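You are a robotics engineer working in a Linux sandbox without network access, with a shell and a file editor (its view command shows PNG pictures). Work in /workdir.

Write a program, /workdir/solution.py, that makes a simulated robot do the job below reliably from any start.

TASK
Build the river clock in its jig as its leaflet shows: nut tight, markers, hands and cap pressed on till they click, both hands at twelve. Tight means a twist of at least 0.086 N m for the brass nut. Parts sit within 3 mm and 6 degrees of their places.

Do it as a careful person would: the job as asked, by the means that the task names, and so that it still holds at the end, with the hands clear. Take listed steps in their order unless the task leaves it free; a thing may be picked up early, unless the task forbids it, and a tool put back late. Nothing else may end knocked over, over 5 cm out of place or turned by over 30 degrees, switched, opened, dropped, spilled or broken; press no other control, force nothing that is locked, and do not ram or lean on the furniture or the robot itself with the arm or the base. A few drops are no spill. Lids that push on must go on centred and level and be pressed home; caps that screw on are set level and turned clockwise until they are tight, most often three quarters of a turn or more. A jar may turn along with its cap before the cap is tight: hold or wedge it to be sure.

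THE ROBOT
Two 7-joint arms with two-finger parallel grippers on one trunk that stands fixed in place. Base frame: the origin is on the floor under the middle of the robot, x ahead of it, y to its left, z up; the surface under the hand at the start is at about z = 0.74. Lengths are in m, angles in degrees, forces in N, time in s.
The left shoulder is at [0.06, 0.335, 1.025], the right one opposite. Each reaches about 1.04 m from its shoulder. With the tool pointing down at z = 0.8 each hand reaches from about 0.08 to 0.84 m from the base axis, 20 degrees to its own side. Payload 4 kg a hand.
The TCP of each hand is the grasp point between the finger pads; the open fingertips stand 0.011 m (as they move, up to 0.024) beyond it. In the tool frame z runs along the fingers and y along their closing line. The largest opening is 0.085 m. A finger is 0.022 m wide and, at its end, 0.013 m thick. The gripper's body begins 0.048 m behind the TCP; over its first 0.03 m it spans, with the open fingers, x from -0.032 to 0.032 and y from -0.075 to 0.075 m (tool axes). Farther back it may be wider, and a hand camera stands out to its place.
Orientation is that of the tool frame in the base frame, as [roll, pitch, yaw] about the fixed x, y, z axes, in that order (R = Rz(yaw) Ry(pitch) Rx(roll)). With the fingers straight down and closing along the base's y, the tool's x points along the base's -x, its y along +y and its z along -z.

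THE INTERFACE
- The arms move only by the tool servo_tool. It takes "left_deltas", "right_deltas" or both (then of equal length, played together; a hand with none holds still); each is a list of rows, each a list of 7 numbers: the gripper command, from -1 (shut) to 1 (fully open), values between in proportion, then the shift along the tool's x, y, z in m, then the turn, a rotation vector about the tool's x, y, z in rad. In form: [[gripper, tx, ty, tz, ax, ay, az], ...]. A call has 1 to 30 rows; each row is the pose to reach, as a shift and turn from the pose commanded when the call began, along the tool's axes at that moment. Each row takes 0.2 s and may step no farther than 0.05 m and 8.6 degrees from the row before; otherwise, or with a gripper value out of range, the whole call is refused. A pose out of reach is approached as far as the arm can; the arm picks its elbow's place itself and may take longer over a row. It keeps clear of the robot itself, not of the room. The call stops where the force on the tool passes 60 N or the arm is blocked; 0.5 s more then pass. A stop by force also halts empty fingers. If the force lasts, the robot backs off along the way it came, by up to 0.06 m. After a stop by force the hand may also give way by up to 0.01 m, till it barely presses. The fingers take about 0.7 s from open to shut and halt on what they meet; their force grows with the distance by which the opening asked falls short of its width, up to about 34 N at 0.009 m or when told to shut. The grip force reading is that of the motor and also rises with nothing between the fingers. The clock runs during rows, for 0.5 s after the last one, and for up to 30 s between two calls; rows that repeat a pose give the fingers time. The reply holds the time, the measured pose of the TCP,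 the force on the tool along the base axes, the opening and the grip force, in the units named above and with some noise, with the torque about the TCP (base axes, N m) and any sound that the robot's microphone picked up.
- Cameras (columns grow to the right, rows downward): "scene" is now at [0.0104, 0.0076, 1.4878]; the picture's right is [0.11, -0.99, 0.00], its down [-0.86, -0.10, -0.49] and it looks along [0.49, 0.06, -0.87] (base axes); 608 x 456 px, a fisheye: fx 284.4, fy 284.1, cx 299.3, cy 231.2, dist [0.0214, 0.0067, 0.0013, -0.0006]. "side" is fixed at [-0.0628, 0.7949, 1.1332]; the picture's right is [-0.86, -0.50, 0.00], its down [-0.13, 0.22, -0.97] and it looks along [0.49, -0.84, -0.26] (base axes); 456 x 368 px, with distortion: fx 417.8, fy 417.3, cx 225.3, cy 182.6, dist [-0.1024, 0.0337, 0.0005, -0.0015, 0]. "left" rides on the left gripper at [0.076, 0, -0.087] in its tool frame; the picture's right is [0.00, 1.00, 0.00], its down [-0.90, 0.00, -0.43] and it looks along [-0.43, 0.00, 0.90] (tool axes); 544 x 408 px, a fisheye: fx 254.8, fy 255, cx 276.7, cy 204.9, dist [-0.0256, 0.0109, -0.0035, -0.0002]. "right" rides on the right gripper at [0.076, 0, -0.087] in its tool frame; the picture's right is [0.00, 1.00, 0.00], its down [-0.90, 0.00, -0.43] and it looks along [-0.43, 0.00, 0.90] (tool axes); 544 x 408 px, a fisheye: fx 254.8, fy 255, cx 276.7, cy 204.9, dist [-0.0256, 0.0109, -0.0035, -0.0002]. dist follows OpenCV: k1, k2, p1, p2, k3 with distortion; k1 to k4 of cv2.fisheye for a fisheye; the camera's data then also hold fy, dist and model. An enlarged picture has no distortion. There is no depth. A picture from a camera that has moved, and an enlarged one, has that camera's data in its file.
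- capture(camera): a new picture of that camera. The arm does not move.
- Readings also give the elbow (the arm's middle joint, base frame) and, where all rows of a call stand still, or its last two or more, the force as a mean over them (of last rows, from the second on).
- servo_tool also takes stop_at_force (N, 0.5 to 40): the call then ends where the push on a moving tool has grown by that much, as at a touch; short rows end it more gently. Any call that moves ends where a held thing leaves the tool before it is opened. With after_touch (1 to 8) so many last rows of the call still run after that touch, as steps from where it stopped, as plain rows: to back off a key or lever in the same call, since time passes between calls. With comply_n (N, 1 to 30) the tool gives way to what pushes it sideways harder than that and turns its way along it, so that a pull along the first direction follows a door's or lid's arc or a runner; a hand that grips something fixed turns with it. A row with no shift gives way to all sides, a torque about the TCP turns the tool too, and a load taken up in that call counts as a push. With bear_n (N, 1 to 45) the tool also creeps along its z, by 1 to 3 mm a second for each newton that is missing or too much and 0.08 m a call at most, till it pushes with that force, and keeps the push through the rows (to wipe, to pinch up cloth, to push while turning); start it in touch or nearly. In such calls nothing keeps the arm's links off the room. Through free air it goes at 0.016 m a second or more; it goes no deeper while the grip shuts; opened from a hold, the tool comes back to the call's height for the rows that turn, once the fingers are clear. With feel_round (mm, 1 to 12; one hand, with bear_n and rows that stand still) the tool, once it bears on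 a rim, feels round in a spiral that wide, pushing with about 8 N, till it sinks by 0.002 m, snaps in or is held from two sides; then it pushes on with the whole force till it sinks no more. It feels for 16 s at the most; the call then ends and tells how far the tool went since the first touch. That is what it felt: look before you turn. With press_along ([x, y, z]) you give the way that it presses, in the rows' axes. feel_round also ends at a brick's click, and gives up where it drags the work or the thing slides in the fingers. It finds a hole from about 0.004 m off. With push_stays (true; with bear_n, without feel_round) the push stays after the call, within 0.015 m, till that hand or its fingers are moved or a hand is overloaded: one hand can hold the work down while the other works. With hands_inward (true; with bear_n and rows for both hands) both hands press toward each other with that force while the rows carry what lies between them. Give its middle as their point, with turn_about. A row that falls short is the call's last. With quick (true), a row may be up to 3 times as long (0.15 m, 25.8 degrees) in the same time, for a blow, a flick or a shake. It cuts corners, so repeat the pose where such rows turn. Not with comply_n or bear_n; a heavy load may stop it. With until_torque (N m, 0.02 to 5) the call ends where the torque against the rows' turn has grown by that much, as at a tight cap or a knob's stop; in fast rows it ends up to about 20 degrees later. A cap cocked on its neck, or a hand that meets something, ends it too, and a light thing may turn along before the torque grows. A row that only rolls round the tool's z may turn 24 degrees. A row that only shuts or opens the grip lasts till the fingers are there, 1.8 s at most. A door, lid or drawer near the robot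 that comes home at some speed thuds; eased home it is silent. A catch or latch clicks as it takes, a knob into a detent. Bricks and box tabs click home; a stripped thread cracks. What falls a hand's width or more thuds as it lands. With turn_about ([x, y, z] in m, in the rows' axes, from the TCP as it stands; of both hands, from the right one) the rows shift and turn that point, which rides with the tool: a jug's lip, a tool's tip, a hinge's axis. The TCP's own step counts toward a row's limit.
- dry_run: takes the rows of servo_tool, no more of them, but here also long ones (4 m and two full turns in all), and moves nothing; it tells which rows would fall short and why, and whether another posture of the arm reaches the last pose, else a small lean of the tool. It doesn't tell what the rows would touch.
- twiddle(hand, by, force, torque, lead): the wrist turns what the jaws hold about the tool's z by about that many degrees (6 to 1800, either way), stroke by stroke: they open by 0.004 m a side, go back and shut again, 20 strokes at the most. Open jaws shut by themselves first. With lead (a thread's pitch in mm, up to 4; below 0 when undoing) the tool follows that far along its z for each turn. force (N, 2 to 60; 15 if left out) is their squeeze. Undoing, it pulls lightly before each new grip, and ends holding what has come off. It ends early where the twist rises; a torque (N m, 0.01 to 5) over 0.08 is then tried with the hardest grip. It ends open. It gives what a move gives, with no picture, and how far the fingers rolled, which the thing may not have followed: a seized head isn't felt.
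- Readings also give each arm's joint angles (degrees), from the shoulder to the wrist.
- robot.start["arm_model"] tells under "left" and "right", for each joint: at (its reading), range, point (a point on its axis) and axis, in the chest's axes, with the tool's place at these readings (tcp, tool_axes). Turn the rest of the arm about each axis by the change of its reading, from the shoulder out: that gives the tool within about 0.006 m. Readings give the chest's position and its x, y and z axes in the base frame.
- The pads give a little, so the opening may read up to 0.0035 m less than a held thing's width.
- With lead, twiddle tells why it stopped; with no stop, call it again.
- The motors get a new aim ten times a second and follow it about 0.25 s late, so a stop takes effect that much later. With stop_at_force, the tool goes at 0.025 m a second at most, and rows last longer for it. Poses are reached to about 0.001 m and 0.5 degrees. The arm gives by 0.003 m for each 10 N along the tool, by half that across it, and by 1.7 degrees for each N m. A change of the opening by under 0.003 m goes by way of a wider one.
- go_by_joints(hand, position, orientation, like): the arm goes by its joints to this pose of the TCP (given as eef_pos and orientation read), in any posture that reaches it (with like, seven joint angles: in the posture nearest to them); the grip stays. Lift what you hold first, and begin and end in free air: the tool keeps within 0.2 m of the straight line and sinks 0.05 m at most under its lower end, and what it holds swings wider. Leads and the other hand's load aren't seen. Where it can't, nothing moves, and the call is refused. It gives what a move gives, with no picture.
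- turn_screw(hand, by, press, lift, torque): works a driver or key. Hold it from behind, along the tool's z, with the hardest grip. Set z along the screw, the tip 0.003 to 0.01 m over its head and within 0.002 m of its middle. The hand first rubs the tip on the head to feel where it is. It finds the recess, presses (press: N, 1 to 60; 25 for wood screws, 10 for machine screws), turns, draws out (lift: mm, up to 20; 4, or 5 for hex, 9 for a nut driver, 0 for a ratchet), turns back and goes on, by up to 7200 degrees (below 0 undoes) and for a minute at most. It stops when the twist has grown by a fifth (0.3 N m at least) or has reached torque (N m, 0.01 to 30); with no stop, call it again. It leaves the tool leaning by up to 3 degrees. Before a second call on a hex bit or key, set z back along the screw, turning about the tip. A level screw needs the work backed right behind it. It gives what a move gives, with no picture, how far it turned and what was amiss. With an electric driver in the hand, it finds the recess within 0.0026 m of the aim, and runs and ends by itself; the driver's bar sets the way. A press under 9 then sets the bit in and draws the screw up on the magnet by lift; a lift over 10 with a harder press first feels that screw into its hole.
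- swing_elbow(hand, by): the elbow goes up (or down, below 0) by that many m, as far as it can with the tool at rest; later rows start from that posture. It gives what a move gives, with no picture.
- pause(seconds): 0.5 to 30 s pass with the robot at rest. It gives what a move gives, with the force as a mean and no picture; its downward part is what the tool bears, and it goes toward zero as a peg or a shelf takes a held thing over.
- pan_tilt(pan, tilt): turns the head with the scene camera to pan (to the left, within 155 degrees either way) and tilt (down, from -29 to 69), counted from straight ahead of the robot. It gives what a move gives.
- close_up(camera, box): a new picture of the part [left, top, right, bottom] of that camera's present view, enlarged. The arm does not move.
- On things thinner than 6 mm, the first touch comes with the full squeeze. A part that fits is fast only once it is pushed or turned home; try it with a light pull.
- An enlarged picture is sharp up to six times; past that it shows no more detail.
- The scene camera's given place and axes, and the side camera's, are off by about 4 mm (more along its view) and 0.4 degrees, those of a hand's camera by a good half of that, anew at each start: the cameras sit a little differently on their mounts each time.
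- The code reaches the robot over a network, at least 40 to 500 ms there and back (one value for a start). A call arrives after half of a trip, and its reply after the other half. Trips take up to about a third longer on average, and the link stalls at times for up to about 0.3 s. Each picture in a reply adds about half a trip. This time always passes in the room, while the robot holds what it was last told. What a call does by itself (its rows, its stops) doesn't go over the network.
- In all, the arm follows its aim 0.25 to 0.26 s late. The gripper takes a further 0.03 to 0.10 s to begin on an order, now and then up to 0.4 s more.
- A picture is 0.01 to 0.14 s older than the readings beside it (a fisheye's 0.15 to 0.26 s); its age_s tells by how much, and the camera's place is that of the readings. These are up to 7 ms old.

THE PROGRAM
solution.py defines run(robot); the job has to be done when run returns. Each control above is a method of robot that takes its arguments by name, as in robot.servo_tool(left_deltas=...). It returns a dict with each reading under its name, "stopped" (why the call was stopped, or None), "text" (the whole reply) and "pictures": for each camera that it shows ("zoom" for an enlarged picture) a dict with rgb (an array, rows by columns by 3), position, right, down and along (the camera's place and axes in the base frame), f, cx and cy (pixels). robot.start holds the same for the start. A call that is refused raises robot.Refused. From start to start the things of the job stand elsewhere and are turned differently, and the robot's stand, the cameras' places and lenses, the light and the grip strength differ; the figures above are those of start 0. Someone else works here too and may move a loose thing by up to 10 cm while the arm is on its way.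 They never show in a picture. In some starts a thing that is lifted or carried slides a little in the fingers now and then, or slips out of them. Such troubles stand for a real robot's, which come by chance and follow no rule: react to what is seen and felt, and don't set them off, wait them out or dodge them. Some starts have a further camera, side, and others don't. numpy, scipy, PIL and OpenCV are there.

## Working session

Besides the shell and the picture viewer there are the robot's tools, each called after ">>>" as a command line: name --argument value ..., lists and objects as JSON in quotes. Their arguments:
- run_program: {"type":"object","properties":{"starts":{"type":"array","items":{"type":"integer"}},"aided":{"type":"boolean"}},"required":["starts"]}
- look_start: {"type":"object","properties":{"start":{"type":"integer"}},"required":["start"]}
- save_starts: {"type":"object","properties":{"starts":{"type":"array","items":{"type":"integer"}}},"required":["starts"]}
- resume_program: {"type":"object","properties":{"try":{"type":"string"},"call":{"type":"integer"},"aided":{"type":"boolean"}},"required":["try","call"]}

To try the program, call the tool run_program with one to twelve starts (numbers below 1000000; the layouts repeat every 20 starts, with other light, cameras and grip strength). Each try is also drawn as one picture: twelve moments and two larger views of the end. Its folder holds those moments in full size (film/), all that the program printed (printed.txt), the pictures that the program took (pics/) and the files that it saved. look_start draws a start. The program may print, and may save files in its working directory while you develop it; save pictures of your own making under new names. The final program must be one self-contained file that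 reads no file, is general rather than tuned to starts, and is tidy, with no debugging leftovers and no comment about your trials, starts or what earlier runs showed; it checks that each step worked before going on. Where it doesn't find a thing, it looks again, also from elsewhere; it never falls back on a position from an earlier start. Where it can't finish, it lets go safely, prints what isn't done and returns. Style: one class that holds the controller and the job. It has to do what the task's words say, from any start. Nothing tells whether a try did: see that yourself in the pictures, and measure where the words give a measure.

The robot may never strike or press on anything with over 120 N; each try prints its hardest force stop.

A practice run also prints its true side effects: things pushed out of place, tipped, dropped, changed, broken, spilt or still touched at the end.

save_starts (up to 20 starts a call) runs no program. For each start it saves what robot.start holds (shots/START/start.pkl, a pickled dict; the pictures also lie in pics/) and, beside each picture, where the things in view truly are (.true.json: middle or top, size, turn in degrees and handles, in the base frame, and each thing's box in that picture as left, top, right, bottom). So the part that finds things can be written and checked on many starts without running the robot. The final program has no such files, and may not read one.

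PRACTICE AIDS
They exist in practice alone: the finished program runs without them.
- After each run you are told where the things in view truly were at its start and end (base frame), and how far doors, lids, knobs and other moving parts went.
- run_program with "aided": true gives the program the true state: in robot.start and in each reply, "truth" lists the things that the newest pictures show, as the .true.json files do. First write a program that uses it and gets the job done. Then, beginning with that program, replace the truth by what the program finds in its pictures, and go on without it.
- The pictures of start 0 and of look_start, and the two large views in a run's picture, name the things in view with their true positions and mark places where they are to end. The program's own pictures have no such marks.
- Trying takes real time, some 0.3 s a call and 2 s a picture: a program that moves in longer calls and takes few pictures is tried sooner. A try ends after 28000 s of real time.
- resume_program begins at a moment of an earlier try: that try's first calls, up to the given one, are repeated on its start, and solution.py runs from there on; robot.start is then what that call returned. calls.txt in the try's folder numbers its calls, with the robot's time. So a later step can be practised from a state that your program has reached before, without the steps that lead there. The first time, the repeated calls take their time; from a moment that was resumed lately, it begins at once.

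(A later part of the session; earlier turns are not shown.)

```bash
cd /workdir && sed -n 860,1250p dev/clock.py
```

```text
        else:
            tcp, turn = self.pose(camera)
            origin, axes = tcp + turn.apply(CAMERA_PLACE), (turn * CAMERA_TURN).as_matrix()
        ray = (point - origin) @ axes
        aside = np.hypot(*ray[:2]) + 1e-9
        middle = [lens["cx"], lens["cy"]] + lens["f"] * np.arctan2(aside, ray[2]) * ray[:2] / aside
        reach = max(30, lens["f"] * half / np.linalg.norm(ray))
        size = np.array(lens["rgb"].shape[1::-1])
        box = np.r_[np.clip(middle - reach, 0, size - 20), np.clip(middle + reach, 20, size)]
        zoom = self.call("close_up", camera=camera, box=box.astype(int).tolist())["pictures"]["zoom"]
        view = SimpleNamespace(
            rgb=zoom["rgb"], f=zoom["f"], centre=np.array([zoom["cx"], zoom["cy"]]),
            axes=np.array([zoom["right"], zoom["down"], zoom["along"]]).T)
        if camera == "scene":
            view.origin = zoom["position"] + self.camera_shift[camera]
        else:
            view.origin = (origin + zoom["position"]) / 2 + turn.apply(self.camera_shift[camera])
            view.tcp = view.origin - turn.apply(CAMERA_PLACE + self.camera_shift[camera])
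            view.in_tool = turn.inv().as_matrix() @ view.axes
        return view

    def look_from(self, hand, eye, yaw, point, half, gap=None):
        """A close-up of a point from the hand's camera, which is brought to eye."""
        self.travel(hand, eye - tool(yaw).apply(CAMERA_PLACE), tool(yaw), gap)
        return self.look(hand, point, half)

    def look_down(self, hand, point, over, half, gap=None):
        return self.look_from(hand, point + over * UP, INWARD[hand], point, half, gap)

    def calibrate(self, hand):
        """Learn from the sight of its own fingers how the hand's camera sits on its mount."""
        shifts = []
        for gap in (0.06, 0.03):
            self.grip(hand, gap)
            tcp, turn = self.pose(hand)
            view = self.look(hand, tcp + turn.apply(0.02 * UP), gap / 2 + 0.02)
            view.origin, view.axes = CAMERA_PLACE, view.in_tool
            pose, score = fit(view, finger_outline(self.state[f"{hand}_opening"]), [0, 0, 0, 0],
                              [8 * MM, 8 * MM, 8 * MM, 0], MM)
            if score > FOUND:
                shifts.append(-pose[:3])
        if not shifts:
            raise RuntimeError(f"the {hand} camera doesn't show its fingers")
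        self.camera_shift[hand] = np.mean(shifts, 0)

    def head_views(self):
        for hand in PARKING:
            self.park(hand)
        self.views = [self.look("scene", np.array([0.48, y, TRAY]), 0.22)
                      for y in (0.34, 0.07, -0.2)]
        return self.views

    def surveys(self, hand):
        """Views of the bench: the last ones, new ones from the head, then some from the hand."""
        yield self.views
        yield self.head_views()
        side = np.sign(PARKING[hand][1])
        yield [self.look_down(hand, np.array([x, 0.05 + side * y, TRAY]), 0.38, 0.2)
               for x, y in ((0.4, 0.25), (0.57, 0.25), (0.57, 0.03), (0.4, 0.03))]

    def rounds(self):
        """Views that can be repeated: the head's, then what the dial hides from the head."""
        self.gap["right"] = 0.03
        yield self.head_views()
        for offset in ((0.06, -0.24, 0.33), (0.15, 0, 0.33)):
            eye = self.jig[:3] + offset
            yield [self.look_from("right", eye, 0, at(eye - [0.06, 0, 0], TRAY), 0.22)]

    # --- The jig and the movement ----------------------------------------------------------------

    def prepare(self):
        """Bring the arms clear of the room and of the head's view, and find the jig."""
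        for hand, place in PARKING.items():
            self.call("go_by_joints", hand=hand, position=list(place),
                      orientation=[180, 0, INWARD[hand]], like=ELBOW_UP)
            self.aim[hand] = self.pose(hand)
        self.call("pan_tilt", pan=6, tilt=58)
        self.lens["scene"] = self.call("capture", camera="scene")["pictures"]["scene"]
        for views in self.surveys("left"):
            rough = spot_jig(views) if views else None
            if rough is None:
                continue
            self.look_down("left", at(rough, POCKET), 0.217, 0.12)
            self.calibrate("left")
            view = self.look("left", at(rough, POCKET), 0.12)
            self.jig, score = fit(view, jig_outline(), rough, [0.025, 0.025, 0, 5], 3 * MM)
            if score > 0.6 * FOUND:
                if views is self.views:
                    self.camera_shift["scene"] += (self.jig - rough)[:3]
                    for view in views:
                        view.origin = view.origin + (self.jig - rough)[:3]
                return
        raise RuntimeError("it isn't to be seen")

    def movement_grip(self, movement, dial):
        """The yaw, width and fingertip height of a grip that has room round the movement."""
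        def room(yaw):
            ends = [movement[:3] + reach * toward(yaw + 90) for reach in np.linspace(-.06, .06, 7)]
            return min(min(apart(end, dial) - DIAL_RADIUS - 0.02,
                           outside(yawed(-self.jig[3]).apply(end - self.jig[:3]),
                                   (-0.1, -0.085), (0.08, 0.085))) for end in ends)

        for yaw in wrap(movement[3], 90) + np.array([-90, 0]):
            if room(yaw) > 0:
                return yaw, CASE_WIDTH, BENCH + CASE_HEIGHT / 2
        return wrap(bearing(movement - dial) + 90, 180) - 90, BUSH_WIDTH, BENCH + 22 * MM

    def fetch_movement(self):
        for views in self.surveys("left"):
            movement, dial = spot_movement(views), spot_dial(views)
            if movement is None or dial is None:
                continue
            yaw, width, z = self.movement_grip(movement, dial)
            self.travel("left", at(movement, BENCH + 0.1), tool(yaw), width + 0.019)
            view = self.look("left", at(movement, BENCH + CASE_HEIGHT), 0.06)
            movement, score = fit_solid(view, case_outline, movement, [0.012, 0.012, 0, 9], 2 * MM)
            if score < 1.3 * FOUND:
                continue
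            if width == CASE_WIDTH:
                yaw += wrap(movement[3] - yaw, 90)
            if not self.settle("left", at(movement, z + fingertip(width)), tool(yaw),
                               [(at(movement, BENCH + 0.09), tool(yaw))], stop_at_force=8):
                raise RuntimeError("the fingers met something on their way down")
            self.take("left", width)
            self.shift("left", 0.022 * UP, step=5 * MM)
            overhang = DIAL_RADIUS + 0.05 - apart(movement, dial)
            if overhang > 0:
                self.shift("left", overhang * toward(bearing(movement - dial)), step=0.01)
            return
        raise RuntimeError("it isn't to be seen")

    def set_movement(self):
        if not self.holds("left"):
            self.fetch_movement()
        (taken, turn), gap = self.taken_from["left"]
        self.vacated = at(taken, BENCH)
        yaw = bearing(turn.apply([1, 0, 0]))
        drop = taken[2] - BENCH
        over = at(self.jig, POSTS + 0.02 + drop)
        self.bring("left", over, tool(yaw + wrap(self.jig[3] - yaw, 90)), over[2])
        self.settle("left", at(self.jig, POCKET + 0.018 + drop))
        self.lower("left", at(self.jig, POCKET + drop), 2.5 * MM, 6)
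        self.grip("left", gap - 7 * MM)
        self.park("left")

    def check_movement(self):
        self.look_down("right", at(self.jig, POCKET), 0.217, 0.12)
        self.calibrate("right")
        view = self.look("right", at(self.jig, POCKET + CASE_HEIGHT), 0.05)
        movement, score = fit_solid(view, case_outline, [*at(self.jig, POCKET), self.jig[3]],
                                    [8 * MM, 8 * MM, 0, 10], 2 * MM)
        if score < FOUND or apart(movement, self.jig) > 4.5 * MM:
            raise RuntimeError("it isn't in the pocket")
        self.axis = movement[:3]
        self.reference = [next(self.rounds())]

    # --- The dial --------------------------------------------------------------------------------

    def clasp_side(self, dial):
        """Where the right hand is to bear on the rim, as an angle from twelve o'clock.

        Both hands must keep off the flat and the jig's posts, and within the arms' reach.
        """
        def cost(side):
            fingers = yawed(-self.jig[3]).apply(
                dial[:3] + 0.115 * toward(dial[3] + side) - self.jig[:3])
            room = apart(np.abs(fingers), (49.5 * MM, 49.5 * MM))
            return abs(side + dial[3] + 105) + abs(side + 90) / 2 + 3000 * max(0, 0.06 - room)

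        return min(range(-130, -49, 5), key=cost)

    def clasp_pose(self, hand, clasp):
        """The pose of a tool whose open fingers lean against the dial's rim.

        clasp: x and y of the dial, height of the fingertips, bearing of the right hand and
        distance of the fingertips from the middle
        """
        side = clasp[3] + 180 * (hand == "left")
        turn = tool(side + 180) * Rotation.from_euler("y", CLASP_LEAN, degrees=True)
        tips = clasp[:3] + clasp[4] * toward(side)
        return tips - turn.apply([11 * MM, 0, fingertip(CLASP_GAP)]), turn

    def carry(self, clasps):
        """Lead both hands through clasps."""
        for first in range(0, len(clasps), 30):
            leg = clasps[first:first + 30]
            paths = {hand: [self.clasp_pose(hand, clasp) for clasp in leg] for hand in PARKING}
            reply = self.call("servo_tool", **self.rows("left", paths["left"]),
                              **self.rows("right", paths["right"]))
            if reply["stopped"] or "out of reach" in reply["text"]:
                self.aim = {hand: self.pose(hand) for hand in PARKING}
                raise RuntimeError(f"both arms: {reply['stopped'] or 'out of reach'}")
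            self.aim = {hand: paths[hand][-1] for hand in PARKING}
            self.clasp = leg[-1]

    def carry_by(self, step, x=0, y=0, z=0, yaw=0, reach=0):
        """Move both hands as one and let them come to rest."""
        change = np.array([x, y, z, yaw, reach])
        count = int(np.linalg.norm(change * [1, 1, 1, 0.002, 1]) / step) + 1
        shares = [*np.arange(1, count + 1) / count, 1, 1]
        self.carry([self.clasp + share * change for share in shares])

    def squeeze(self):
        """Bring the hands together until they press on the rim with the right force."""
        for _ in range(8):
            push = np.subtract(self.state["right_ft_force"], self.state["left_ft_force"]) / 2
            missing = CLASP_FORCE - push @ toward(self.clasp[3])
            if abs(missing) < 2.5:
                return
            self.carry_by(1.5 * MM, reach=-np.clip(missing * 0.6 * MM, -3 * MM, 4 * MM))
        raise RuntimeError("the hands don't get hold of it")

    def unclasp(self):
        """Part the hands and lift them. The robot halts once it notices that the dial is gone."""
        for _ in range(3):
            with suppress(RuntimeError):
                self.carry_by(1.5 * MM, reach=DIAL_RADIUS + 8 * MM - self.clasp[4])
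                break
        self.carry_by(8 * MM, z=CRUISE - self.clasp[2])
        self.clasp = None

    def fetch_dial(self):
        """Clasp the dial between both hands; return its pose."""
        for views in self.surveys("left"):
            dial = spot_dial(views)
            if dial is None:
                continue
            self.park("right")
            view = self.look_down("left", dial[:3], 0.217, 0.115, CLASP_GAP)
            dial, score = fit_dial(view, dial[:3], 0.015)
            if score < FOUND:
                continue
            dial[3] = wrap(dial[3])
            self.clasp = np.array([*at(dial, CRUISE), dial[3] + self.clasp_side(dial),
                                   DIAL_RADIUS + 6 * MM])
            for hand in PARKING:
                self.gap[hand] = CLASP_GAP
                self.rise(hand, CRUISE)
                self.settle(hand, *self.clasp_pose(hand, self.clasp))
            tips = max(dial[2] - DIAL_THICKNESS - 6 * MM, BENCH + 11 * MM)
            self.carry_by(0.02, z=dial[2] + 0.02 - CRUISE)
            if apart(self.see_dial(dial, 0.015), dial) > 4.5 * MM:
                raise RuntimeError("it has been moved")
            self.carry_by(5 * MM, z=tips - self.clasp[2])
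            self.carry_by(2 * MM, reach=-0.012)
            self.squeeze()
            return dial
        raise RuntimeError("it isn't to be seen")

    def carry_dial(self, dial, goal):
        """Lift the dial higher than the shaft and carry it over a goal; return its pose."""
        over = np.array([*at(goal, SHAFT_TIP + 0.015 + DIAL_THICKNESS), goal[3]])
        x, y, z, yaw = over - dial
        self.carry_by(4 * MM, z=z)
        self.squeeze()
        self.carry_by(0.01, x, y, yaw=yaw)
        return self.see_dial(over, 0.015)

    def see_dial(self, guess, span):
        """The pose of the dial between the hands."""
        view = self.look("right", guess[:3], 0.13)
        dial, _ = fit(view, dial_outline(), guess, [span, span, 0.012, 6], 3 * MM)
        dial, score = fit(view, dial_outline(), dial, [2 * MM, 2 * MM, 4 * MM, 2], MM)
        if score < 0.5 * FOUND:
            raise RuntimeError("it isn't seen between the hands")
        return dial

    def sway_down(self, depth, width):
        """Lower the dial while it sways through its place from all sides, to find the shaft."""
        count = 30 if width else 8
        self.carry([self.clasp + [*at(width * np.sin(row * np.pi / 3) * toward(6 * row),
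                                      -depth * row / count), 0, 0] for row in range(1, count + 1)])

    def set_dial(self):
        home = self.fetch_dial()
        dial = self.carry_dial(home, [*self.axis, self.jig[3]])
        for _ in range(4):
            x, y, _ = self.axis - dial[:3]
            yaw = self.jig[3] - dial[3]
            if np.hypot(x, y) < MM and abs(yaw) < 0.7:
                break
            self.carry_by(2 * MM, x, y, yaw=yaw)
            dial = self.see_dial(dial + [x, y, 0, yaw], 4 * MM)
        step = THREAD_TOP + DIAL_THICKNESS
        self.carry_by(2 * MM, z=step + 5 * MM - dial[2])
        dial[2], held_up = step + 5 * MM, False
        while dial[2] > FACE + 3 * MM and dial[2] - self.clasp[2] < DIAL_THICKNESS + 0.02:
            depth = min(0.011, dial[2] - FACE + 2 * MM)
            self.sway_down(depth, 3 * MM * (held_up or dial[2] > step - 2 * MM))
            before, dial = dial[2], self.see_dial(dial - [0, 0, depth / 2, 0], 3 * MM)
            held_up = before - dial[2] < depth / 2
        seated = dial[2] < FACE + 6 * MM
        if not seated:
            dial = self.carry_dial(dial, home)
            self.carry_by(3 * MM, z=max(home[2] - dial[2], BENCH + 0.012 - self.clasp[2]))
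        self.unclasp()
        self.park("left")
        if not seated:
            raise RuntimeError("it didn't go down to its seat")

    def check_dial(self, marked=False):
        view = self.look_down("right", at(self.axis, FACE), 0.217, 0.115)
        dial, score = fit(view, dial_outline(marked), [*at(self.axis, FACE), self.jig[3]],
                          [6 * MM, 6 * MM, 4 * MM, 10], 2 * MM)
        if (score < FOUND or apart(dial, self.axis) > 4 * MM or abs(dial[2] - FACE) > 3 * MM
                or abs(dial[3] - self.jig[3]) > 5.5):
            raise RuntimeError("the dial doesn't sit right in the jig")
        if self.twelve is None:
            self.reference = list(self.rounds())
        self.axis, self.twelve = dial[:3], dial[3]

    # --- Fetching a small part -------------------------------------------------------------------

    def guesses(self, part):
        """Rough poses of a part on its tray, from ever newer looks at the bench."""
        for number, views in enumerate(self.surveys("right")):
            if number == 0 and self.failures:
                continue
            if number or not self.stock:
                self.stock, self.trays = spot_parts(views, self.loose), spot_trays(views)
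            for index, (kind, pose) in enumerate(self.stock):
                if kind is part:
                    del self.stock[index]
                    self.home = pose[:3]
                    yield pose
                    break

    def see(self, part, guess, span, turn):
        """The pose of an upright small part near a guess, its score and the view."""
        guess = np.array(guess)
        view = self.look("right", guess[:3] + part.middle[0] * toward(guess[3]),
                         0.04 + part.middle[0] / 2)
        return *fit_solid(view, partial(part_outline, part), guess,
                          [span, span, 0, turn if part.blade.size else 0], 1.5 * MM), view

    def pinch(self, width=None):
        """Shut the right fingers with their tips borne on the ground, to catch a thin part too."""
        self.move("right", self.aim["right"][0] + self.aim["right"][1].apply(1.5 * MM * UP))
        self.take("right", width)

    def grasp(self, part, guess):
        """Grip an upright part near a guess, at just the right height; False if it isn't there."""
        width = 2 * part.radius
        self.travel("right", guess[:3] + 0.055 * UP, tool(guess[3]), width + 0.011)
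        pose, score, view = self.see(part, guess, 0.01, 12)
        face = project(view, placed(arc(0.75 * part.radius, part.wall), pose[None])[:, :, 0])
        face = cv2.remap(view.rgb, face, None, cv2.INTER_LINEAR)
        if score < FOUND or tray_green(face).mean() > 0.6:
            return False
        self.colours[id(part)] += part_palette(view, part, pose)
        place, shut = pose[:3] + (part.bite + fingertip(width)) * UP, partial(self.take, "right")
        for _ in range(5):
            if not self.settle("right", place, tool(pose[3]), stop_at_force=4):
                if self.height("right") > place[2] - min(part.bite, 0) + 2.5 * MM:
                    raise RuntimeError("the fingers met something on their way down")
                shut = self.pinch
                break
            if np.linalg.norm((self.pose("right")[0] - place) * [0.4, 0.4, 1]) < 0.8 * MM:
                break
            self.anchor("right", place + 3 * MM * UP)
        shut(width)
        self.note_held(pose[:3])
        self.misses = []
        return True

    def note_held(self, origin):
        tcp, turn = self.pose("right")
        self.in_hand = turn.inv().apply(origin - tcp) * [1, 0, 1]
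        self.lifted, self.laid = True, None

    def obtain(self, part, target):
        """Get a part into the fingers; False if it turns out to be on its target already."""
        if self.clicks:
            return False
        if not self.lifted and self.failures < 2:
            if any(self.grasp(part, guess) for guess in self.guesses(part)):
                return True
        return self.retrieve(part, target)

    # --- A small part that has gone astray -------------------------------------------------------

    def obstacles(self):
        """What stands on the bench by now."""
        def on_jig(x, y):
            return self.jig[:3] + yawed(self.jig[3]).apply([x, y, 0]) * MM

        blocks = [block(on_jig(-9.5, 0), TRAY, half=(90 * MM, 85 * MM), yaw=self.jig[3]),
                  block(self.jig, POCKET + 5 * MM, half=(38 * MM, 38 * MM), yaw=self.jig[3]),
                  block(self.jig, RUBBER.seat, half=(28 * MM, 28 * MM), yaw=self.jig[3]),
                  block(self.axis, SHAFT_TIP, BUSH_WIDTH / 2, bottom=RUBBER.seat), *self.trays]
        blocks += [block(on_jig(x, y), POSTS, 7 * MM) for x in (-49.5, 49.5) for y in (-49.5, 49.5)]
```

```bash
cd /workdir && sed -n 1250,1630p dev/clock.py; cat dev/wrap.py; cat dev/mk.py
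```

```text
        blocks += [block(on_jig(x, y), POSTS, 7 * MM) for x in (-49.5, 49.5) for y in (-49.5, 49.5)]
        blocks += [block(on_jig(-84, y), POSTS + 11 * MM, 5 * MM) for y in (-26, 26)]
        blocks += [part_block(part, pose) for part, pose in self.stock + self.mounted]
        if self.twelve is not None:
            blocks.append(block(self.axis, FACE, DIAL_RADIUS, bottom=FACE - DIAL_THICKNESS))
        return blocks

    def ground(self, point):
        """The height of what lies under a point."""
        return max([BENCH] + [one.top for one in self.obstacles()
                              if beside(one, point) < 0 and one.top < point[2] + 3 * MM])

    def follow_trays(self, part):
        """Take stock anew, less a part that is astray, if the head sees that a tray has moved."""
        before, self.trays = self.trays, spot_trays(self.views)
        if len(before) != len(self.trays) or any(
                apart(old.centre, new.centre) > 6 * MM for old, new in zip(before, self.trays)):
            self.stock = spot_parts(self.views, without(self.loose, part))

    def sightings(self, part, seat):
        """Rough places where the middle of a part may have come to lie, the likeliest first."""
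        if self.laid is not None:
            yield self.laid
        home = seat if self.home is None else self.home + part.middle
        way = np.linspace(home, seat, 20)
        for number, (earlier, views) in enumerate(zip(self.reference, self.rounds())):
            if number == 0:
                self.follow_trays(part)
            places, obstacles, shade = [], self.obstacles(), tray_shade(views)
            for view, before in zip(views, earlier):
                for blob in spot_changes(view, before, self.mounted + self.stock):
                    heights = np.arange(SHAFT_TIP, BENCH, -MM)[:, None]
                    sight = through(view.origin, blob.centre, heights)
                    free = np.cumsum(overlap(obstacles, sight) > 2.5 * MM) == 0
                    place = sight[max(0, free.sum() - 7)]
                    astray = min(apart(place, one) for one in way) / 0.03
                    places.append((astray + unlikeness(part, blob, shade, 10), place))
            places.sort(key=lambda pair: pair[0])
            yield from (place for doubt, place in places[:3] if doubt < 6)
            if number == 0:
                yield from (seat + part.entry / 2 * UP, home)
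            yield from (place for _, place in places[:6])

    def examine(self, part, guess, known):
        """Look at a place from two sides, clear of the dial, and fit a part to what is there."""
        def stations(way, near):
            eyes = [at(guess, CRUISE - CAMERA_PLACE[2]) + reach * toward(way)
                    for reach in (near, near + 0.13)]
            return [(eye, (way + 90) % 180) for eye in eyes]

        def cost(option):
            total = option[1] / 10 + abs(wrap(option[0] - 60 * self.examined)) / 1e5
            for eye, yaw in stations(*option):
                total += outside(eye, (0.33, -0.25), (0.6, 0.3))
                total += strain(eye - tool(yaw).apply(CAMERA_PLACE), tool(yaw)) * 5 * MM
                total += sum(max(0, DIAL_RADIUS + 0.015 - apart(through(eye, guess, z), self.axis))
                             for z in (FACE - DIAL_THICKNESS, FACE) if z > guess[2] + 0.01)
            return total

        option = min(itertools.product(range(0, 360, 30), (-0.05, 0, 0.05, 0.1)), key=cost)
        self.examined += 1
        views = [self.look_from("right", eye, yaw, guess, 0.04 + part.middle[0], 0.03)
                 for eye, yaw in stations(*option)]
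        colours = self.colours[id(part)]
        return fit_tumbled(views, part, colours / max(colours.sum(), 1), guess, known)

    def search(self, part, target):
        """How and where a part lies."""
        seat, seen = target[:3] + yawed(target[3]).apply(part.middle), []
        for guess in self.sightings(part, seat):
            if all(np.linalg.norm(guess - other) > 8 * MM for other in seen):
                seen.append(guess)
                known = self.stock + self.mounted * (apart(guess, seat) > 8 * MM)
                found = self.examine(part, guess, known)
                below = apart(found.origin, target) < 4 * MM and found.origin[2] < part.seat - 5 * MM
                if found.score > FOUND and not below:
                    self.laid = found.middle
                    return found
        self.laid = None
        raise RuntimeError("it isn't to be seen")

    def grips(self, part, found):
        """Ways to take a part; the cheapest let the tool stand it up by a change of its lean."""
        head = found.origin + part.wall / 2 * found.up
        under = part.wall / 2 * abs(found.up[2]) + part.radius * np.hypot(*found.up[:2])
        ground = self.ground(found.middle)
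        aloft = head[2] - under - ground > 4 * MM
        floor = head[2] - under - MM if aloft else ground
        above = max(head[2] - floor, under)
        most = 25 if part.blade.size else MOST_LEAN
        for turned, lean, aside in itertools.product(range(0, 360, 15), range(-40, 51, 10),
                                                     np.arange(-7, 8, 3.5) * MM):
            yaw = 45 + wrap(found.yaw + turned - 45)
            sin, cos = np.sin(np.radians(lean)), np.cos(np.radians(lean))
            depth = (above - 11 * MM * abs(sin) - aside * sin) / cos
            turn = tool(yaw, lean)
            up = turn.inv().apply(found.up)
            upright = np.degrees(np.arctan2(up[0], -up[2]))
            later = np.clip(upright, LEAST_LEAN, most) if abs(up[1]) < 0.6 else 0
            if part.blade.size:
                askew = abs(np.sin(np.radians(turned))) + (90 < turned < 270) / 8
            elif found.up[2] > STANDS:
                askew = abs(np.cos(np.radians(turned))) * np.hypot(*found.up[:2]) / 2
            else:
                askew = min(abs(up[1]), 0.5)
            cost = (150 * askew + min(abs(upright - later), 30 + abs(upright - later) / 3)
                    + abs(lean) / 3 + abs(yaw - 90) / 30 + abs(aside) / MM
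                    + 8 * max(0, min(3 * MM, under) - depth) / MM)
            yield SimpleNamespace(
                cost=cost, turn=turn, yaw=yaw, later=later, aloft=aloft,
                plain=lean == 0 and abs(aside) < MM,
                tips=at(head, floor + above) - turn.apply([aside, 0, -depth]),
                gap=max(2 * part.radius, (part.top + part.stem) * abs(up[1])) + 0.011)

    def plan_grip(self, part, found):
        """The best grip for which the gripper has room all the way in and the arm has reach."""
        obstacles, best = self.obstacles() + KEEP_OUT, None
        for grip in sorted(self.grips(part, found), key=lambda grip: grip.cost):
            if best and grip.cost > best.cost:
                break
            back = grip.turn.apply(-UP)
            way = grip.tips + np.array([min(out, 0.07) * back + max(0, out - 0.07) * UP
                                        for out in np.arange(0, 0.13, 0.014)])
            hull = way[:, None] + grip.turn.apply(gripper_hull(grip.gap))
            tcps = [way[0] + 0.024 * back, at(way[-1] + 0.024 * back, CRUISE)]
            grip.cost += (40 * max(0, overlap(obstacles, hull).max() / MM - 1)
                          + 6 * max(strain(tcp, grip.turn) for tcp in tcps)
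                          + 60 * sum(apart(miss.tips, grip.tips) < 0.01
                                     and abs(wrap(miss.yaw - grip.yaw)) < 20
                                     for miss in self.misses))
            if best is None or grip.cost < best.cost:
                best = grip
        return best

    def pick_up(self, part, found, grip):
        """Take a part however it lies; False if a light pull doesn't move it."""
        back = grip.turn.apply(-UP)
        place = grip.tips + fingertip(2 * part.radius) * back
        self.travel("right", place + 0.07 * back, grip.turn, grip.gap)
        try:
            if self.move("right", place + 0.012 * back, step=5 * MM, stop_at_force=4):
                self.move("right", place - 3 * MM * back * (not grip.aloft), step=2 * MM,
                          stop_at_force=4)
            if (self.pose("right")[0] - place) @ back > 5 * MM:
                raise RuntimeError("the fingers met something on their way down")
            self.pinch() if part.wall < 4 * MM else self.take("right")
            self.note_held(found.origin)
            self.anchor("right", self.pose("right")[0])
            free = self.shift("right", 8 * MM * back, 1.5 * MM, stop_at_force=5)
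            if not self.holds("right"):
                raise RuntimeError("it slipped out of the fingers")
            if not free:
                self.grip("right", grip.gap)
            return free
        finally:
            self.move("right", place + 0.07 * back, step=0.01)

    def lay_down(self, part, lean=0):
        """Set the held part down, with the tool at a lean, on a flat place that has room."""
        if part is RUBBER:
            rest, lean = self.vacated, max(lean, 0)
        elif part.blade.size and self.trays:
            rest = at(self.trays[0].centre, self.trays[0].top)
        else:
            rest = at(self.axis, FACE) + 0.043 * toward(self.twelve - 45)
        turn = tool(60 if part is RUBBER else LEAN_YAW, lean)
        self.travel("right", rest + (part.stem + 0.018) * UP - turn.apply(self.in_hand), turn)
        if not self.holds("right"):
            raise RuntimeError("it slipped out of the fingers")
        self.probe("right", 0.035, 3, 1.5 * MM)
        self.grip("right", self.state["right_opening"] + 0.01)
        self.shift("right", turn.apply(-0.025 * UP) + 0.02 * UP, 6 * MM)
        self.laid, self.misses = rest + 7 * MM * UP + turn.apply([part.middle[0], 0, 0]), []

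    def retrieve(self, part, target):
        """Find a part again, stand it up and grip it; False if it is on its target."""
        if self.holds("right"):
            self.lay_down(part)
        for _ in range(4):
            found = self.search(part, target)
            upright = found.up[2] > STANDS
            arrived = (upright and apart(found.origin, target) < 3 * MM
                       and found.origin[2] < part.seat + part.entry + 3 * MM
                       and not (part.blade.size and abs(wrap(found.yaw - target[3])) > 3))
            grip = self.plan_grip(part, found)
            self.misses.append(grip)
            if arrived and len(self.misses) == 1:
                return False
            levels = [self.ground(found.middle) + part.stem]
            levels += [TRAY for tray in self.trays if beside(tray, found.origin) < 0]
            level = min(levels, key=lambda z: abs(z - found.origin[2] - MM))
            if (upright and grip.plain and abs(level - found.origin[2]) < 6 * MM
                    and len(self.misses) < 3):
                yaw = 45 + wrap(found.yaw - 45) if part.blade.size else grip.yaw
                if self.grasp(part, np.r_[at(found.origin, level), yaw]):
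                    return True
            if self.pick_up(part, found, grip):
                self.lay_down(part, grip.later)
            elif arrived:
                return False
        raise RuntimeError("it won't stand up")

    # --- Setting the small parts -----------------------------------------------------------------

    def offer(self, part, target):
        """Carry the held part over its target; return the TCP's place for its seat, and a view."""
        drop, yaw = self.in_hand[2], target[3]
        self.bring("right", at(target, SHAFT_TIP + 0.012 + part.stem + drop), tool(yaw),
                   TRAY + 0.014 + max(part.stem, -part.bite / 2) + drop)
        if part.stem:
            self.settle("right", at(target, FACE + 0.012 + part.stem + drop))
        if not self.holds("right", 2 * part.radius):
            raise RuntimeError("it slipped out of the fingers")
        tcp, turn = self.pose("right")
        offset = turn.apply(self.in_hand)
        held, score, view = self.see(part, [*(tcp + offset), yaw], 3 * MM, 15)
        if score > FOUND:
            offset = held[:3] - view.tcp
            if part.blade.size:
                self.move("right", self.aim["right"][0], yawed(yaw - held[3]) * turn)
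        return at(target[:3] - offset, part.seat + drop), view

    def release(self, part):
        self.grip("right", 2 * part.radius + 5.5 * MM)
        self.laid = None

    def confirm(self, part, target):
        """See from above that a part sits on the shaft; return its pose."""
        self.rise("right", SHAFT_TIP + 0.03)
        self.gap["right"] = 2 * part.radius + 0.02
        self.settle("right", at(target, SHAFT_TIP + 0.035))
        pose, score, _ = self.see(part, target, 4 * MM, 12)
        if score < 0.6 * FOUND or apart(pose, target) > 2.5 * MM:
            raise RuntimeError("it doesn't sit on the shaft")
        return pose

    def note_set(self, part, pose):
        self.loose = without(self.loose, part)
        self.mounted.append((part, pose))

    def on_shaft(self, part, yaw):
        return np.r_[at(self.axis, part.seat), yaw]

    def set_washer(self, part):
        target = self.on_shaft(part, 90)
        if self.obtain(part, target):
            self.lower("right", self.offer(part, target)[0], part.entry)
            self.release(part)
        self.confirm(part, target)
        self.note_set(part, target)

    def start_thread(self, target):
        """Put the held nut on its thread and give it a first turn."""
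        self.lower("right", self.offer(NUT, target)[0], NUT.entry)
        if self.height("right") > NUT.seat + 5.5 * MM + self.in_hand[2]:
            self.bear("right", 5, feel_round=3)
        place, turn = self.aim["right"]
        self.follow("right", line("right", [(place, turn), (place, tool(target[3] - 140))], MM),
                    bear_n=4)
        self.anchor("right", self.pose("right")[0])
        self.grip("right", 2 * NUT.radius + 8 * MM)

    def set_nut(self):
        target = self.on_shaft(NUT, 130)
        height = NUT.seat + 3 * MM + fingertip(2 * NUT.radius)
        if self.obtain(NUT, target):
            self.start_thread(target)
        else:
            self.travel("right", at(target, height), tool(target[3] - 140), 2 * NUT.radius + 8 * MM)
        for _ in range(9):
            self.aim["right"] = (self.aim["right"][0], tool(target[3] - 140))
            self.anchor("right", at((self.pose("right")[0] + target[:3]) / 2, height))
            reply = self.call("twiddle", hand="right", by=360, force=15, torque=NUT_TORQUE,
                              lead=NUT_LEAD)
            self.aim["right"], self.gap["right"] = self.pose("right"), self.state["right_opening"]
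            if "rose to the torque" in reply["text"]:
                break
            if abs(self.gap["right"] - 2 * NUT.radius - 8 * MM) > 4 * MM:
                raise RuntimeError("the fingers lost it")
        else:
            raise RuntimeError("it doesn't come tight")
        self.confirm(NUT, target)
        self.note_set(NUT, target)

    def insert(self, part, place, force=3):
        """Press the held part home until it clicks, and let go of it."""
        self.lower("right", place, part.entry, force)
        if not self.clicks:
            self.probe("right", part.entry + 9 * MM, 15, 1.5 * MM)
        if not (self.clicks or self.holds("right")):
            raise RuntimeError("it slipped out of the fingers")
        self.release(part)

    def press(self, part, target):
        """Press a part home with the fingertips, unless it has clicked."""
        if not self.clicks:
            gap = 2 * part.bore + MM if part.bore else 0
            seated = part.seat + part.top + fingertip(gap)
            self.travel("right", at(target, seated + 0.014), tool(target[3]), gap)
            self.probe("right", 0.022, 20, 1.5 * MM)
            if not self.clicks and abs(self.height("right") - seated) > 1.5 * MM:
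                raise RuntimeError("it didn't click")

    def set_marker(self, hour):
        part = marker(hour)
        hole = np.r_[at(self.axis + HOUR_RADIUS * toward(self.twelve - 30 * hour), FACE), 90]
        if self.obtain(part, hole):
            place, view = self.offer(part, hole)
            seen, score = fit(view, arc(hole_radius(hour), 0), hole, [4 * MM, 4 * MM, 0, 0], MM)
            if score > FOUND:
                place += (seen - hole)[:3]
                self.twelve += wrap(bearing(seen[:3] - self.axis) - bearing(hole[:3] - self.axis)) / 2
            self.insert(part, place)
        self.press(part, hole)
        self.note_set(part, hole)

    def set_on_tip(self, part):
        """Press a hand, pointing to twelve, or the cap onto the shaft."""
        target = self.on_shaft(part, self.jig[3] + (self.twelve - self.jig[3]) / 2
                               if part.blade.size else 90)
        if self.obtain(part, target):
            self.insert(part, self.offer(part, target)[0], 5 if part.blade.size else 3)
        self.press(part, target)
        if abs(self.confirm(part, target)[3] - target[3]) > 5:
            raise RuntimeError("it doesn't point to twelve")
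        self.note_set(part, target)

    # --- The job ---------------------------------------------------------------------------------

    def steps(self):
        return [
            ("finding the jig", self.prepare),
            ("movement", self.set_movement),
            ("movement check", self.check_movement),
            ("rubber washer", partial(self.set_washer, RUBBER)),
            ("dial", self.set_dial),
            ("dial check", self.check_dial),
            ("steel washer", partial(self.set_washer, STEEL)),
            ("nut", self.set_nut),
            ("dial check", self.check_dial),
            *((f"marker {hour}", partial(self.set_marker, hour))
              for hour in (12, 3, 6, 9, 4, 5, 7, 8, 10, 11, 1, 2)),
            ("dial check", partial(self.check_dial, True)),
            ("hour hand", partial(self.set_on_tip, HOUR)),
            ("minute hand", partial(self.set_on_tip, MINUTE)),
            ("cap", partial(self.set_on_tip, CAP)),
        ]

    def attempt(self, name, step):
        """Do a step, anew if it goes wrong; whether it worked."""
        self.begin_step()
        for _ in range(TRIES):
            try:
                step()
                return True
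            except (RuntimeError, self.robot.Refused) as trouble:
                print(f"{name}: {trouble}")
                self.failures += 1
        return False

    def clear_away(self, hand):
        self.put_back(hand)
        self.park(hand)

    def build(self):
        steps = self.steps()
        while steps and self.attempt(*steps[0]):
            steps.pop(0)
        for hand in ("right", "left"):
            self.attempt(f"clearing the {hand} hand", partial(self.clear_away, hand))
        if steps:
            print("Not done:", ", ".join(name for name, _ in steps))
        else:
            print("The clock is built.")


def run(robot):
    ClockBuilder(robot).build()


# ================= development wrapper =================
import pickle as _pk, sys as _sys, traceback as _tb, re as _re
_LOG = open('trace.txt', 'w'); _OV = []; _N = [0]; _STEP = ['']
def _log(*a): print(*a, file=_LOG); _LOG.flush()
def _r(v, k=1000): return '[' + ' '.join(f'{x*k:.1f}' for x in v) + ']'
_fit = fit
def fit(view, outline, guess, spans, step):
    pose, score = _fit(view, outline, guess, spans, step)
    f = _sys._getframe(1); name = f.f_code.co_name
    if name == 'fit_solid':
        if 'finer' not in f.f_locals: return pose, score
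        guess = f.f_locals['guess']; f = f.f_back; name = f.f_code.co_name
    if name in ('see', 'fit_dial', 'see_dial'): name += '<' + f.f_back.f_code.co_name
    _log(f'    FIT#{len(_OV)} {name} score {score:.2f} at {_r(pose[:3])} yaw {pose[3]:.1f} d {_r(pose[:3]-np.array(guess)[:3])} {pose[3]-guess[3]:.1f}')
    uv = project(view, placed(outline, np.array([pose])))[0, :, 0]
    c = (uv.min(0)+uv.max(0))/2; r = np.ptp(uv, axis=0).max()*0.75+25
    A = np.array([[160/r, 0, 160-160/r*c[0]], [0, 160/r, 160-160/r*c[1]]])
    im = cv2.warpAffine(view.rgb, A, (320, 320), flags=cv2.INTER_AREA)
    for p in uv @ A[:, :2].T + A[:, 2]: cv2.circle(im, tuple(np.round(p*16).astype(int)), 14, (255, 0, 255), -1, cv2.LINE_AA, 4)
    _OV.append((f'{len(_OV)} {_STEP[0]} {name.split("<")[-1]} {score:.2f}', cv2.imencode('.jpg', im[..., ::-1])[1].tobytes()))
    return pose, score
_NAMES = {id(v): k for k, v in list(globals().items()) if isinstance(v, SimpleNamespace)}
_TRUE = dict(RUBBER='rubber', STEEL='steel', NUT='nut', BRASS='brass hour', MAPLE='maple', HOUR='hour hand', MINUTE='minute', CAP='cap')
_CASES, _CHANGES, _B = [], [], [None]
def _pack(v): return {**vars(v), 'rgb': cv2.imencode('.jpg', v.rgb, [1, 95])[1]}
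def _unpack(v): return SimpleNamespace(**{**v, 'rgb': cv2.imdecode(v['rgb'], 1)})
def _things():
    th = _B[0].state.get('truth') or []
    return th['things'] if isinstance(th, dict) else th
_fit_tumbled = fit_tumbled
def fit_tumbled(views, part, colours, guess, known):
    f = _fit_tumbled(views, part, colours, guess, known); name = _NAMES[id(part)]
    th = sorted([t for t in _things() if _TRUE[name] in t['name']], key=lambda t: apart(t['centre'], guess))[:1]
    _log(f'    TUMBLED#{len(_CASES)} {name} ev {f.evidence:.0f} score {f.score:.2f} guess {_r(guess)} at {_r(f.middle)} yaw {f.yaw:.0f} tilt {f.tilt:.0f}', *[f"TRUE {_r(t['centre'])} {t['yaw']} {t['tilt']}" for t in th])
    _CASES.append(dict(part=name, guess=guess, views=[_pack(v) for v in views], found=vars(f), truth=th, step=_STEP[0], colours=colours.astype('f2'), known=[(_NAMES[id(p)], q) for p, q in known])); return f
_spot_changes = spot_changes
def spot_changes(view, earlier, known):
    out = _spot_changes(view, earlier, known); _log('    CHANGES', *[_r(p.centre[:2]) for p in out][:8])
    _CHANGES.append(dict(view=_pack(view), earlier=_pack(earlier), known=[(_NAMES[id(p)], q) for p, q in known], step=_STEP[0])); return out
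class Logged(ClockBuilder):
    seen = []
    def call(self, control, **kw):
        _N[0] += 1; reply = super().call(control, **kw)
        if 't' in reply and control != 'dry_run' and (_sys._getframe(1).f_code.co_name != 'anchor' or reply['stopped']):
            h = kw.get('hand') or ('left' if 'left_deltas' in kw else 'right'); s = self.state
            f = _sys._getframe(1); names = []
            while f and f.f_code.co_name != 'attempt': names.append(f.f_code.co_name); f = f.f_back
            extra = [l[:110] for l in reply['text'].split('\n') if not l.startswith(('t:', 'left_', 'right_', 'chest', 'head', 'stops so far', 'truth', 'hardest')) and 'joints allow' not in l]
            extra = [_re.sub(r'the force on the tool changed.*', 'touch', e).replace('the commanded pose is now', '') for e in extra if e]
            o = s[h+'_orientation']
            if 'left_deltas' in kw and 'right_deltas' in kw:
                extra = [f"| r {_r(s['right_eef_pos'])} F{_r(s['right_ft_force'],1)}"] + extra
            _log(f"{_N[0]} t{s['t']} {'<'.join([n for n in names if n not in ('follow','move','carry')][:2])} {h[0]} {_r(s[h+'_eef_pos'])} {o[0]%360:.1f},{o[1]:.1f},{o[2]:.1f} F{_r(s[h+'_ft_force'],1)} op{s[h+'_opening']*1000:.1f}", *extra, *([f"ELBOW {s['right_elbow']}"] if s['right_elbow'][1] < -0.36 else []))
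        return reply
    def look(self, camera, point, half):
        v = super().look(camera, point, half)
        self.seen.append((_N[0], _STEP[0], {k: x for k, x in vars(v).items() if k != 'rgb'})); return v
    def plan_grip(self, part, found):
        g = super().plan_grip(part, found); lean = -g.turn.as_euler('xyz', degrees=True)[1]
        _log(f'    PLAN cost {g.cost:.0f} yaw {g.yaw:.0f} lean {lean:.0f} later {g.later:.0f} tips {_r(g.tips)} plain {g.plain} ground {self.ground(found.middle):.3f}'); return g
    countdown = None
    def offer(self, part, target):
        if _STEP[0] not in self.dropped and _re.search(DROP, _STEP[0]):
            self.dropped = self.dropped + (_STEP[0],); rng = np.random.default_rng(int(self.state['t'] * 10))
            self.countdown = int(rng.integers(2, 5) if rng.random() < 0.2 else rng.integers(5, 38 if part.stem else 30))
        return super().offer(part, target)
    dropped = ()
    def follow(self, hand, poses, **options):
        if self.countdown is not None and hand == 'right':
            if self.countdown >= len(poses) and not options: self.countdown -= len(poses)
            else:
                n = 0 if options else self.countdown; self.countdown = None
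                if n > 20: super().follow(hand, poses[:n - 5]); poses, n = poses[n - 5:], 5
                poses = (list(poses) + [poses[-1]] * 4)[:n + 4]; rows = self.rows(hand, poses)
                for row in rows['right_deltas'][n:]: row[0] = 2 * (self.state['right_opening'] + 0.008) / FULL_OPENING - 1
                _log('    DROP at', _r(poses[n][0])); self.call('servo_tool', **rows); self.aim[hand] = poses[-1]
                self.gap[hand] = self.state['right_opening']; self.rise(hand, self.aim[hand][0][2] + 0.02); self.grip(hand, 0)
                raise RuntimeError('forced drop')
        return super().follow(hand, poses, **options)
    def steps(self):
        return super().steps()[FIRST:LAST]
    def attempt(self, name, step):
        self.count = getattr(self, 'count', -1) + 1; _STEP[0] = name
        d = {k: v for k, v in vars(self).items() if k not in ('robot', 'lens', 'views', 'reference')}
        d['state'] = {k: v for k, v in self.state.items() if k not in ('pictures', 'truth')}
        d['loose'] = [_NAMES[id(p)] for p in self.loose]
        for k in ('stock', 'mounted'): d[k] = [(_NAMES[id(p)], q) for p, q in d[k]]
        d['colours'] = {_NAMES[k]: c.astype('f2') if c.any() else 0 for k, c in self.colours.items()}
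        if self.count < 7 or self.count == FIRST: REFS[self.count] = ([_pack(v) for v in self.views], [[_pack(v) for v in g] for g in self.reference])
        STATES[self.count] = (_N[0], _pk.dumps(d))
        _log(f'== step {self.count} {name} after call {_N[0]}')
        def traced():
            try: step()
            except Exception as e:
                _log('!! ', name, repr(e))
                raise
        ok = super().attempt(name, traced)
        if not ok and GO_ON and name.startswith(('rubber', 'steel', 'nut', 'marker', 'hour', 'minute', 'cap')):
            print('SKIPPED', name); super().attempt('clear', partial(self.put_back, 'right')); return True
        return ok
STATES, REFS = {}, {}; GO_ON = False
def restore(robot):
    old = _pk.load(open(RESUME, 'rb')); b = Logged.__new__(Logged); _N[0], d = old['states'][FIRST]; vars(b).update(_pk.loads(d))
    views, ref = old['refs'][max(k for k in old['refs'] if k <= FIRST)]
    b.robot, b.lens, b.views, b.reference = robot, old['lens'], [_unpack(v) for v in views], [[_unpack(v) for v in g] for g in ref]; b.count -= 1
    b.loose = [globals()[n] for n in b.loose]
    b.colours = {id(globals()[k]): np.zeros((48, 48, 48)) + c for k, c in b.colours.items()}
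    for k in ('stock', 'mounted'): setattr(b, k, [(globals()[n], q) for n, q in getattr(b, k)])
    return b
def run(robot):
    b = _B[0] = restore(robot) if RESUME else Logged(robot)
    try: b.build()
    except Exception: print(_tb.format_exc()[-900:])
    print('t', b.state.get('t'), 'calls', _N[0])
    _pk.dump(dict(states=STATES, refs=REFS, lens=b.lens, ov=_OV, seen=b.seen, cases=_CASES, changes=_CHANGES), open('dev.pkl', 'wb'))
"""mk.py [first] [last] [resume run folder]: build the logged solution.py"""
import sys,pickle,os
a=sys.argv[1:]+[None]*3
first=int(a[0] or 0); last=int(a[1]) if a[1] and a[1]!='-' else None; res=a[2] and f'/workdir/runs/{a[2]}/dev.pkl'
drop=os.environ.get("DROP","^$"); extra=open(os.environ['EXTRA']).read() if 'EXTRA' in os.environ else ''
open('/workdir/solution.py','w').write(open('/workdir/dev/clock.py').read()+f'\nFIRST, LAST, RESUME, DROP = {first}, {last}, {res!r}, {drop!r}\n'+open('/workdir/dev/wrap.py').read()+extra)
if res: print('call',pickle.load(open(res,'rb'))['states'][first][0])
```

```bash
cd /workdir && python3 dev/mk.py 0 - && cat dev/tr.sh && ls runs | tail -5
```

```text
#!/bin/bash
# tr.sh run first_step last_step
sed -n "/== step $2 /,/== step $3 /p" /workdir/runs/$1/trace.txt | sed 's/stopped in row/row/; s/(right hand)://; s/the right tool went since the first touch/went/; s/ 180.0,/ 180,/' | cut -c1-${4:-170}
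037_start4
038_start4
039_start4
040_start4
041_start4
```

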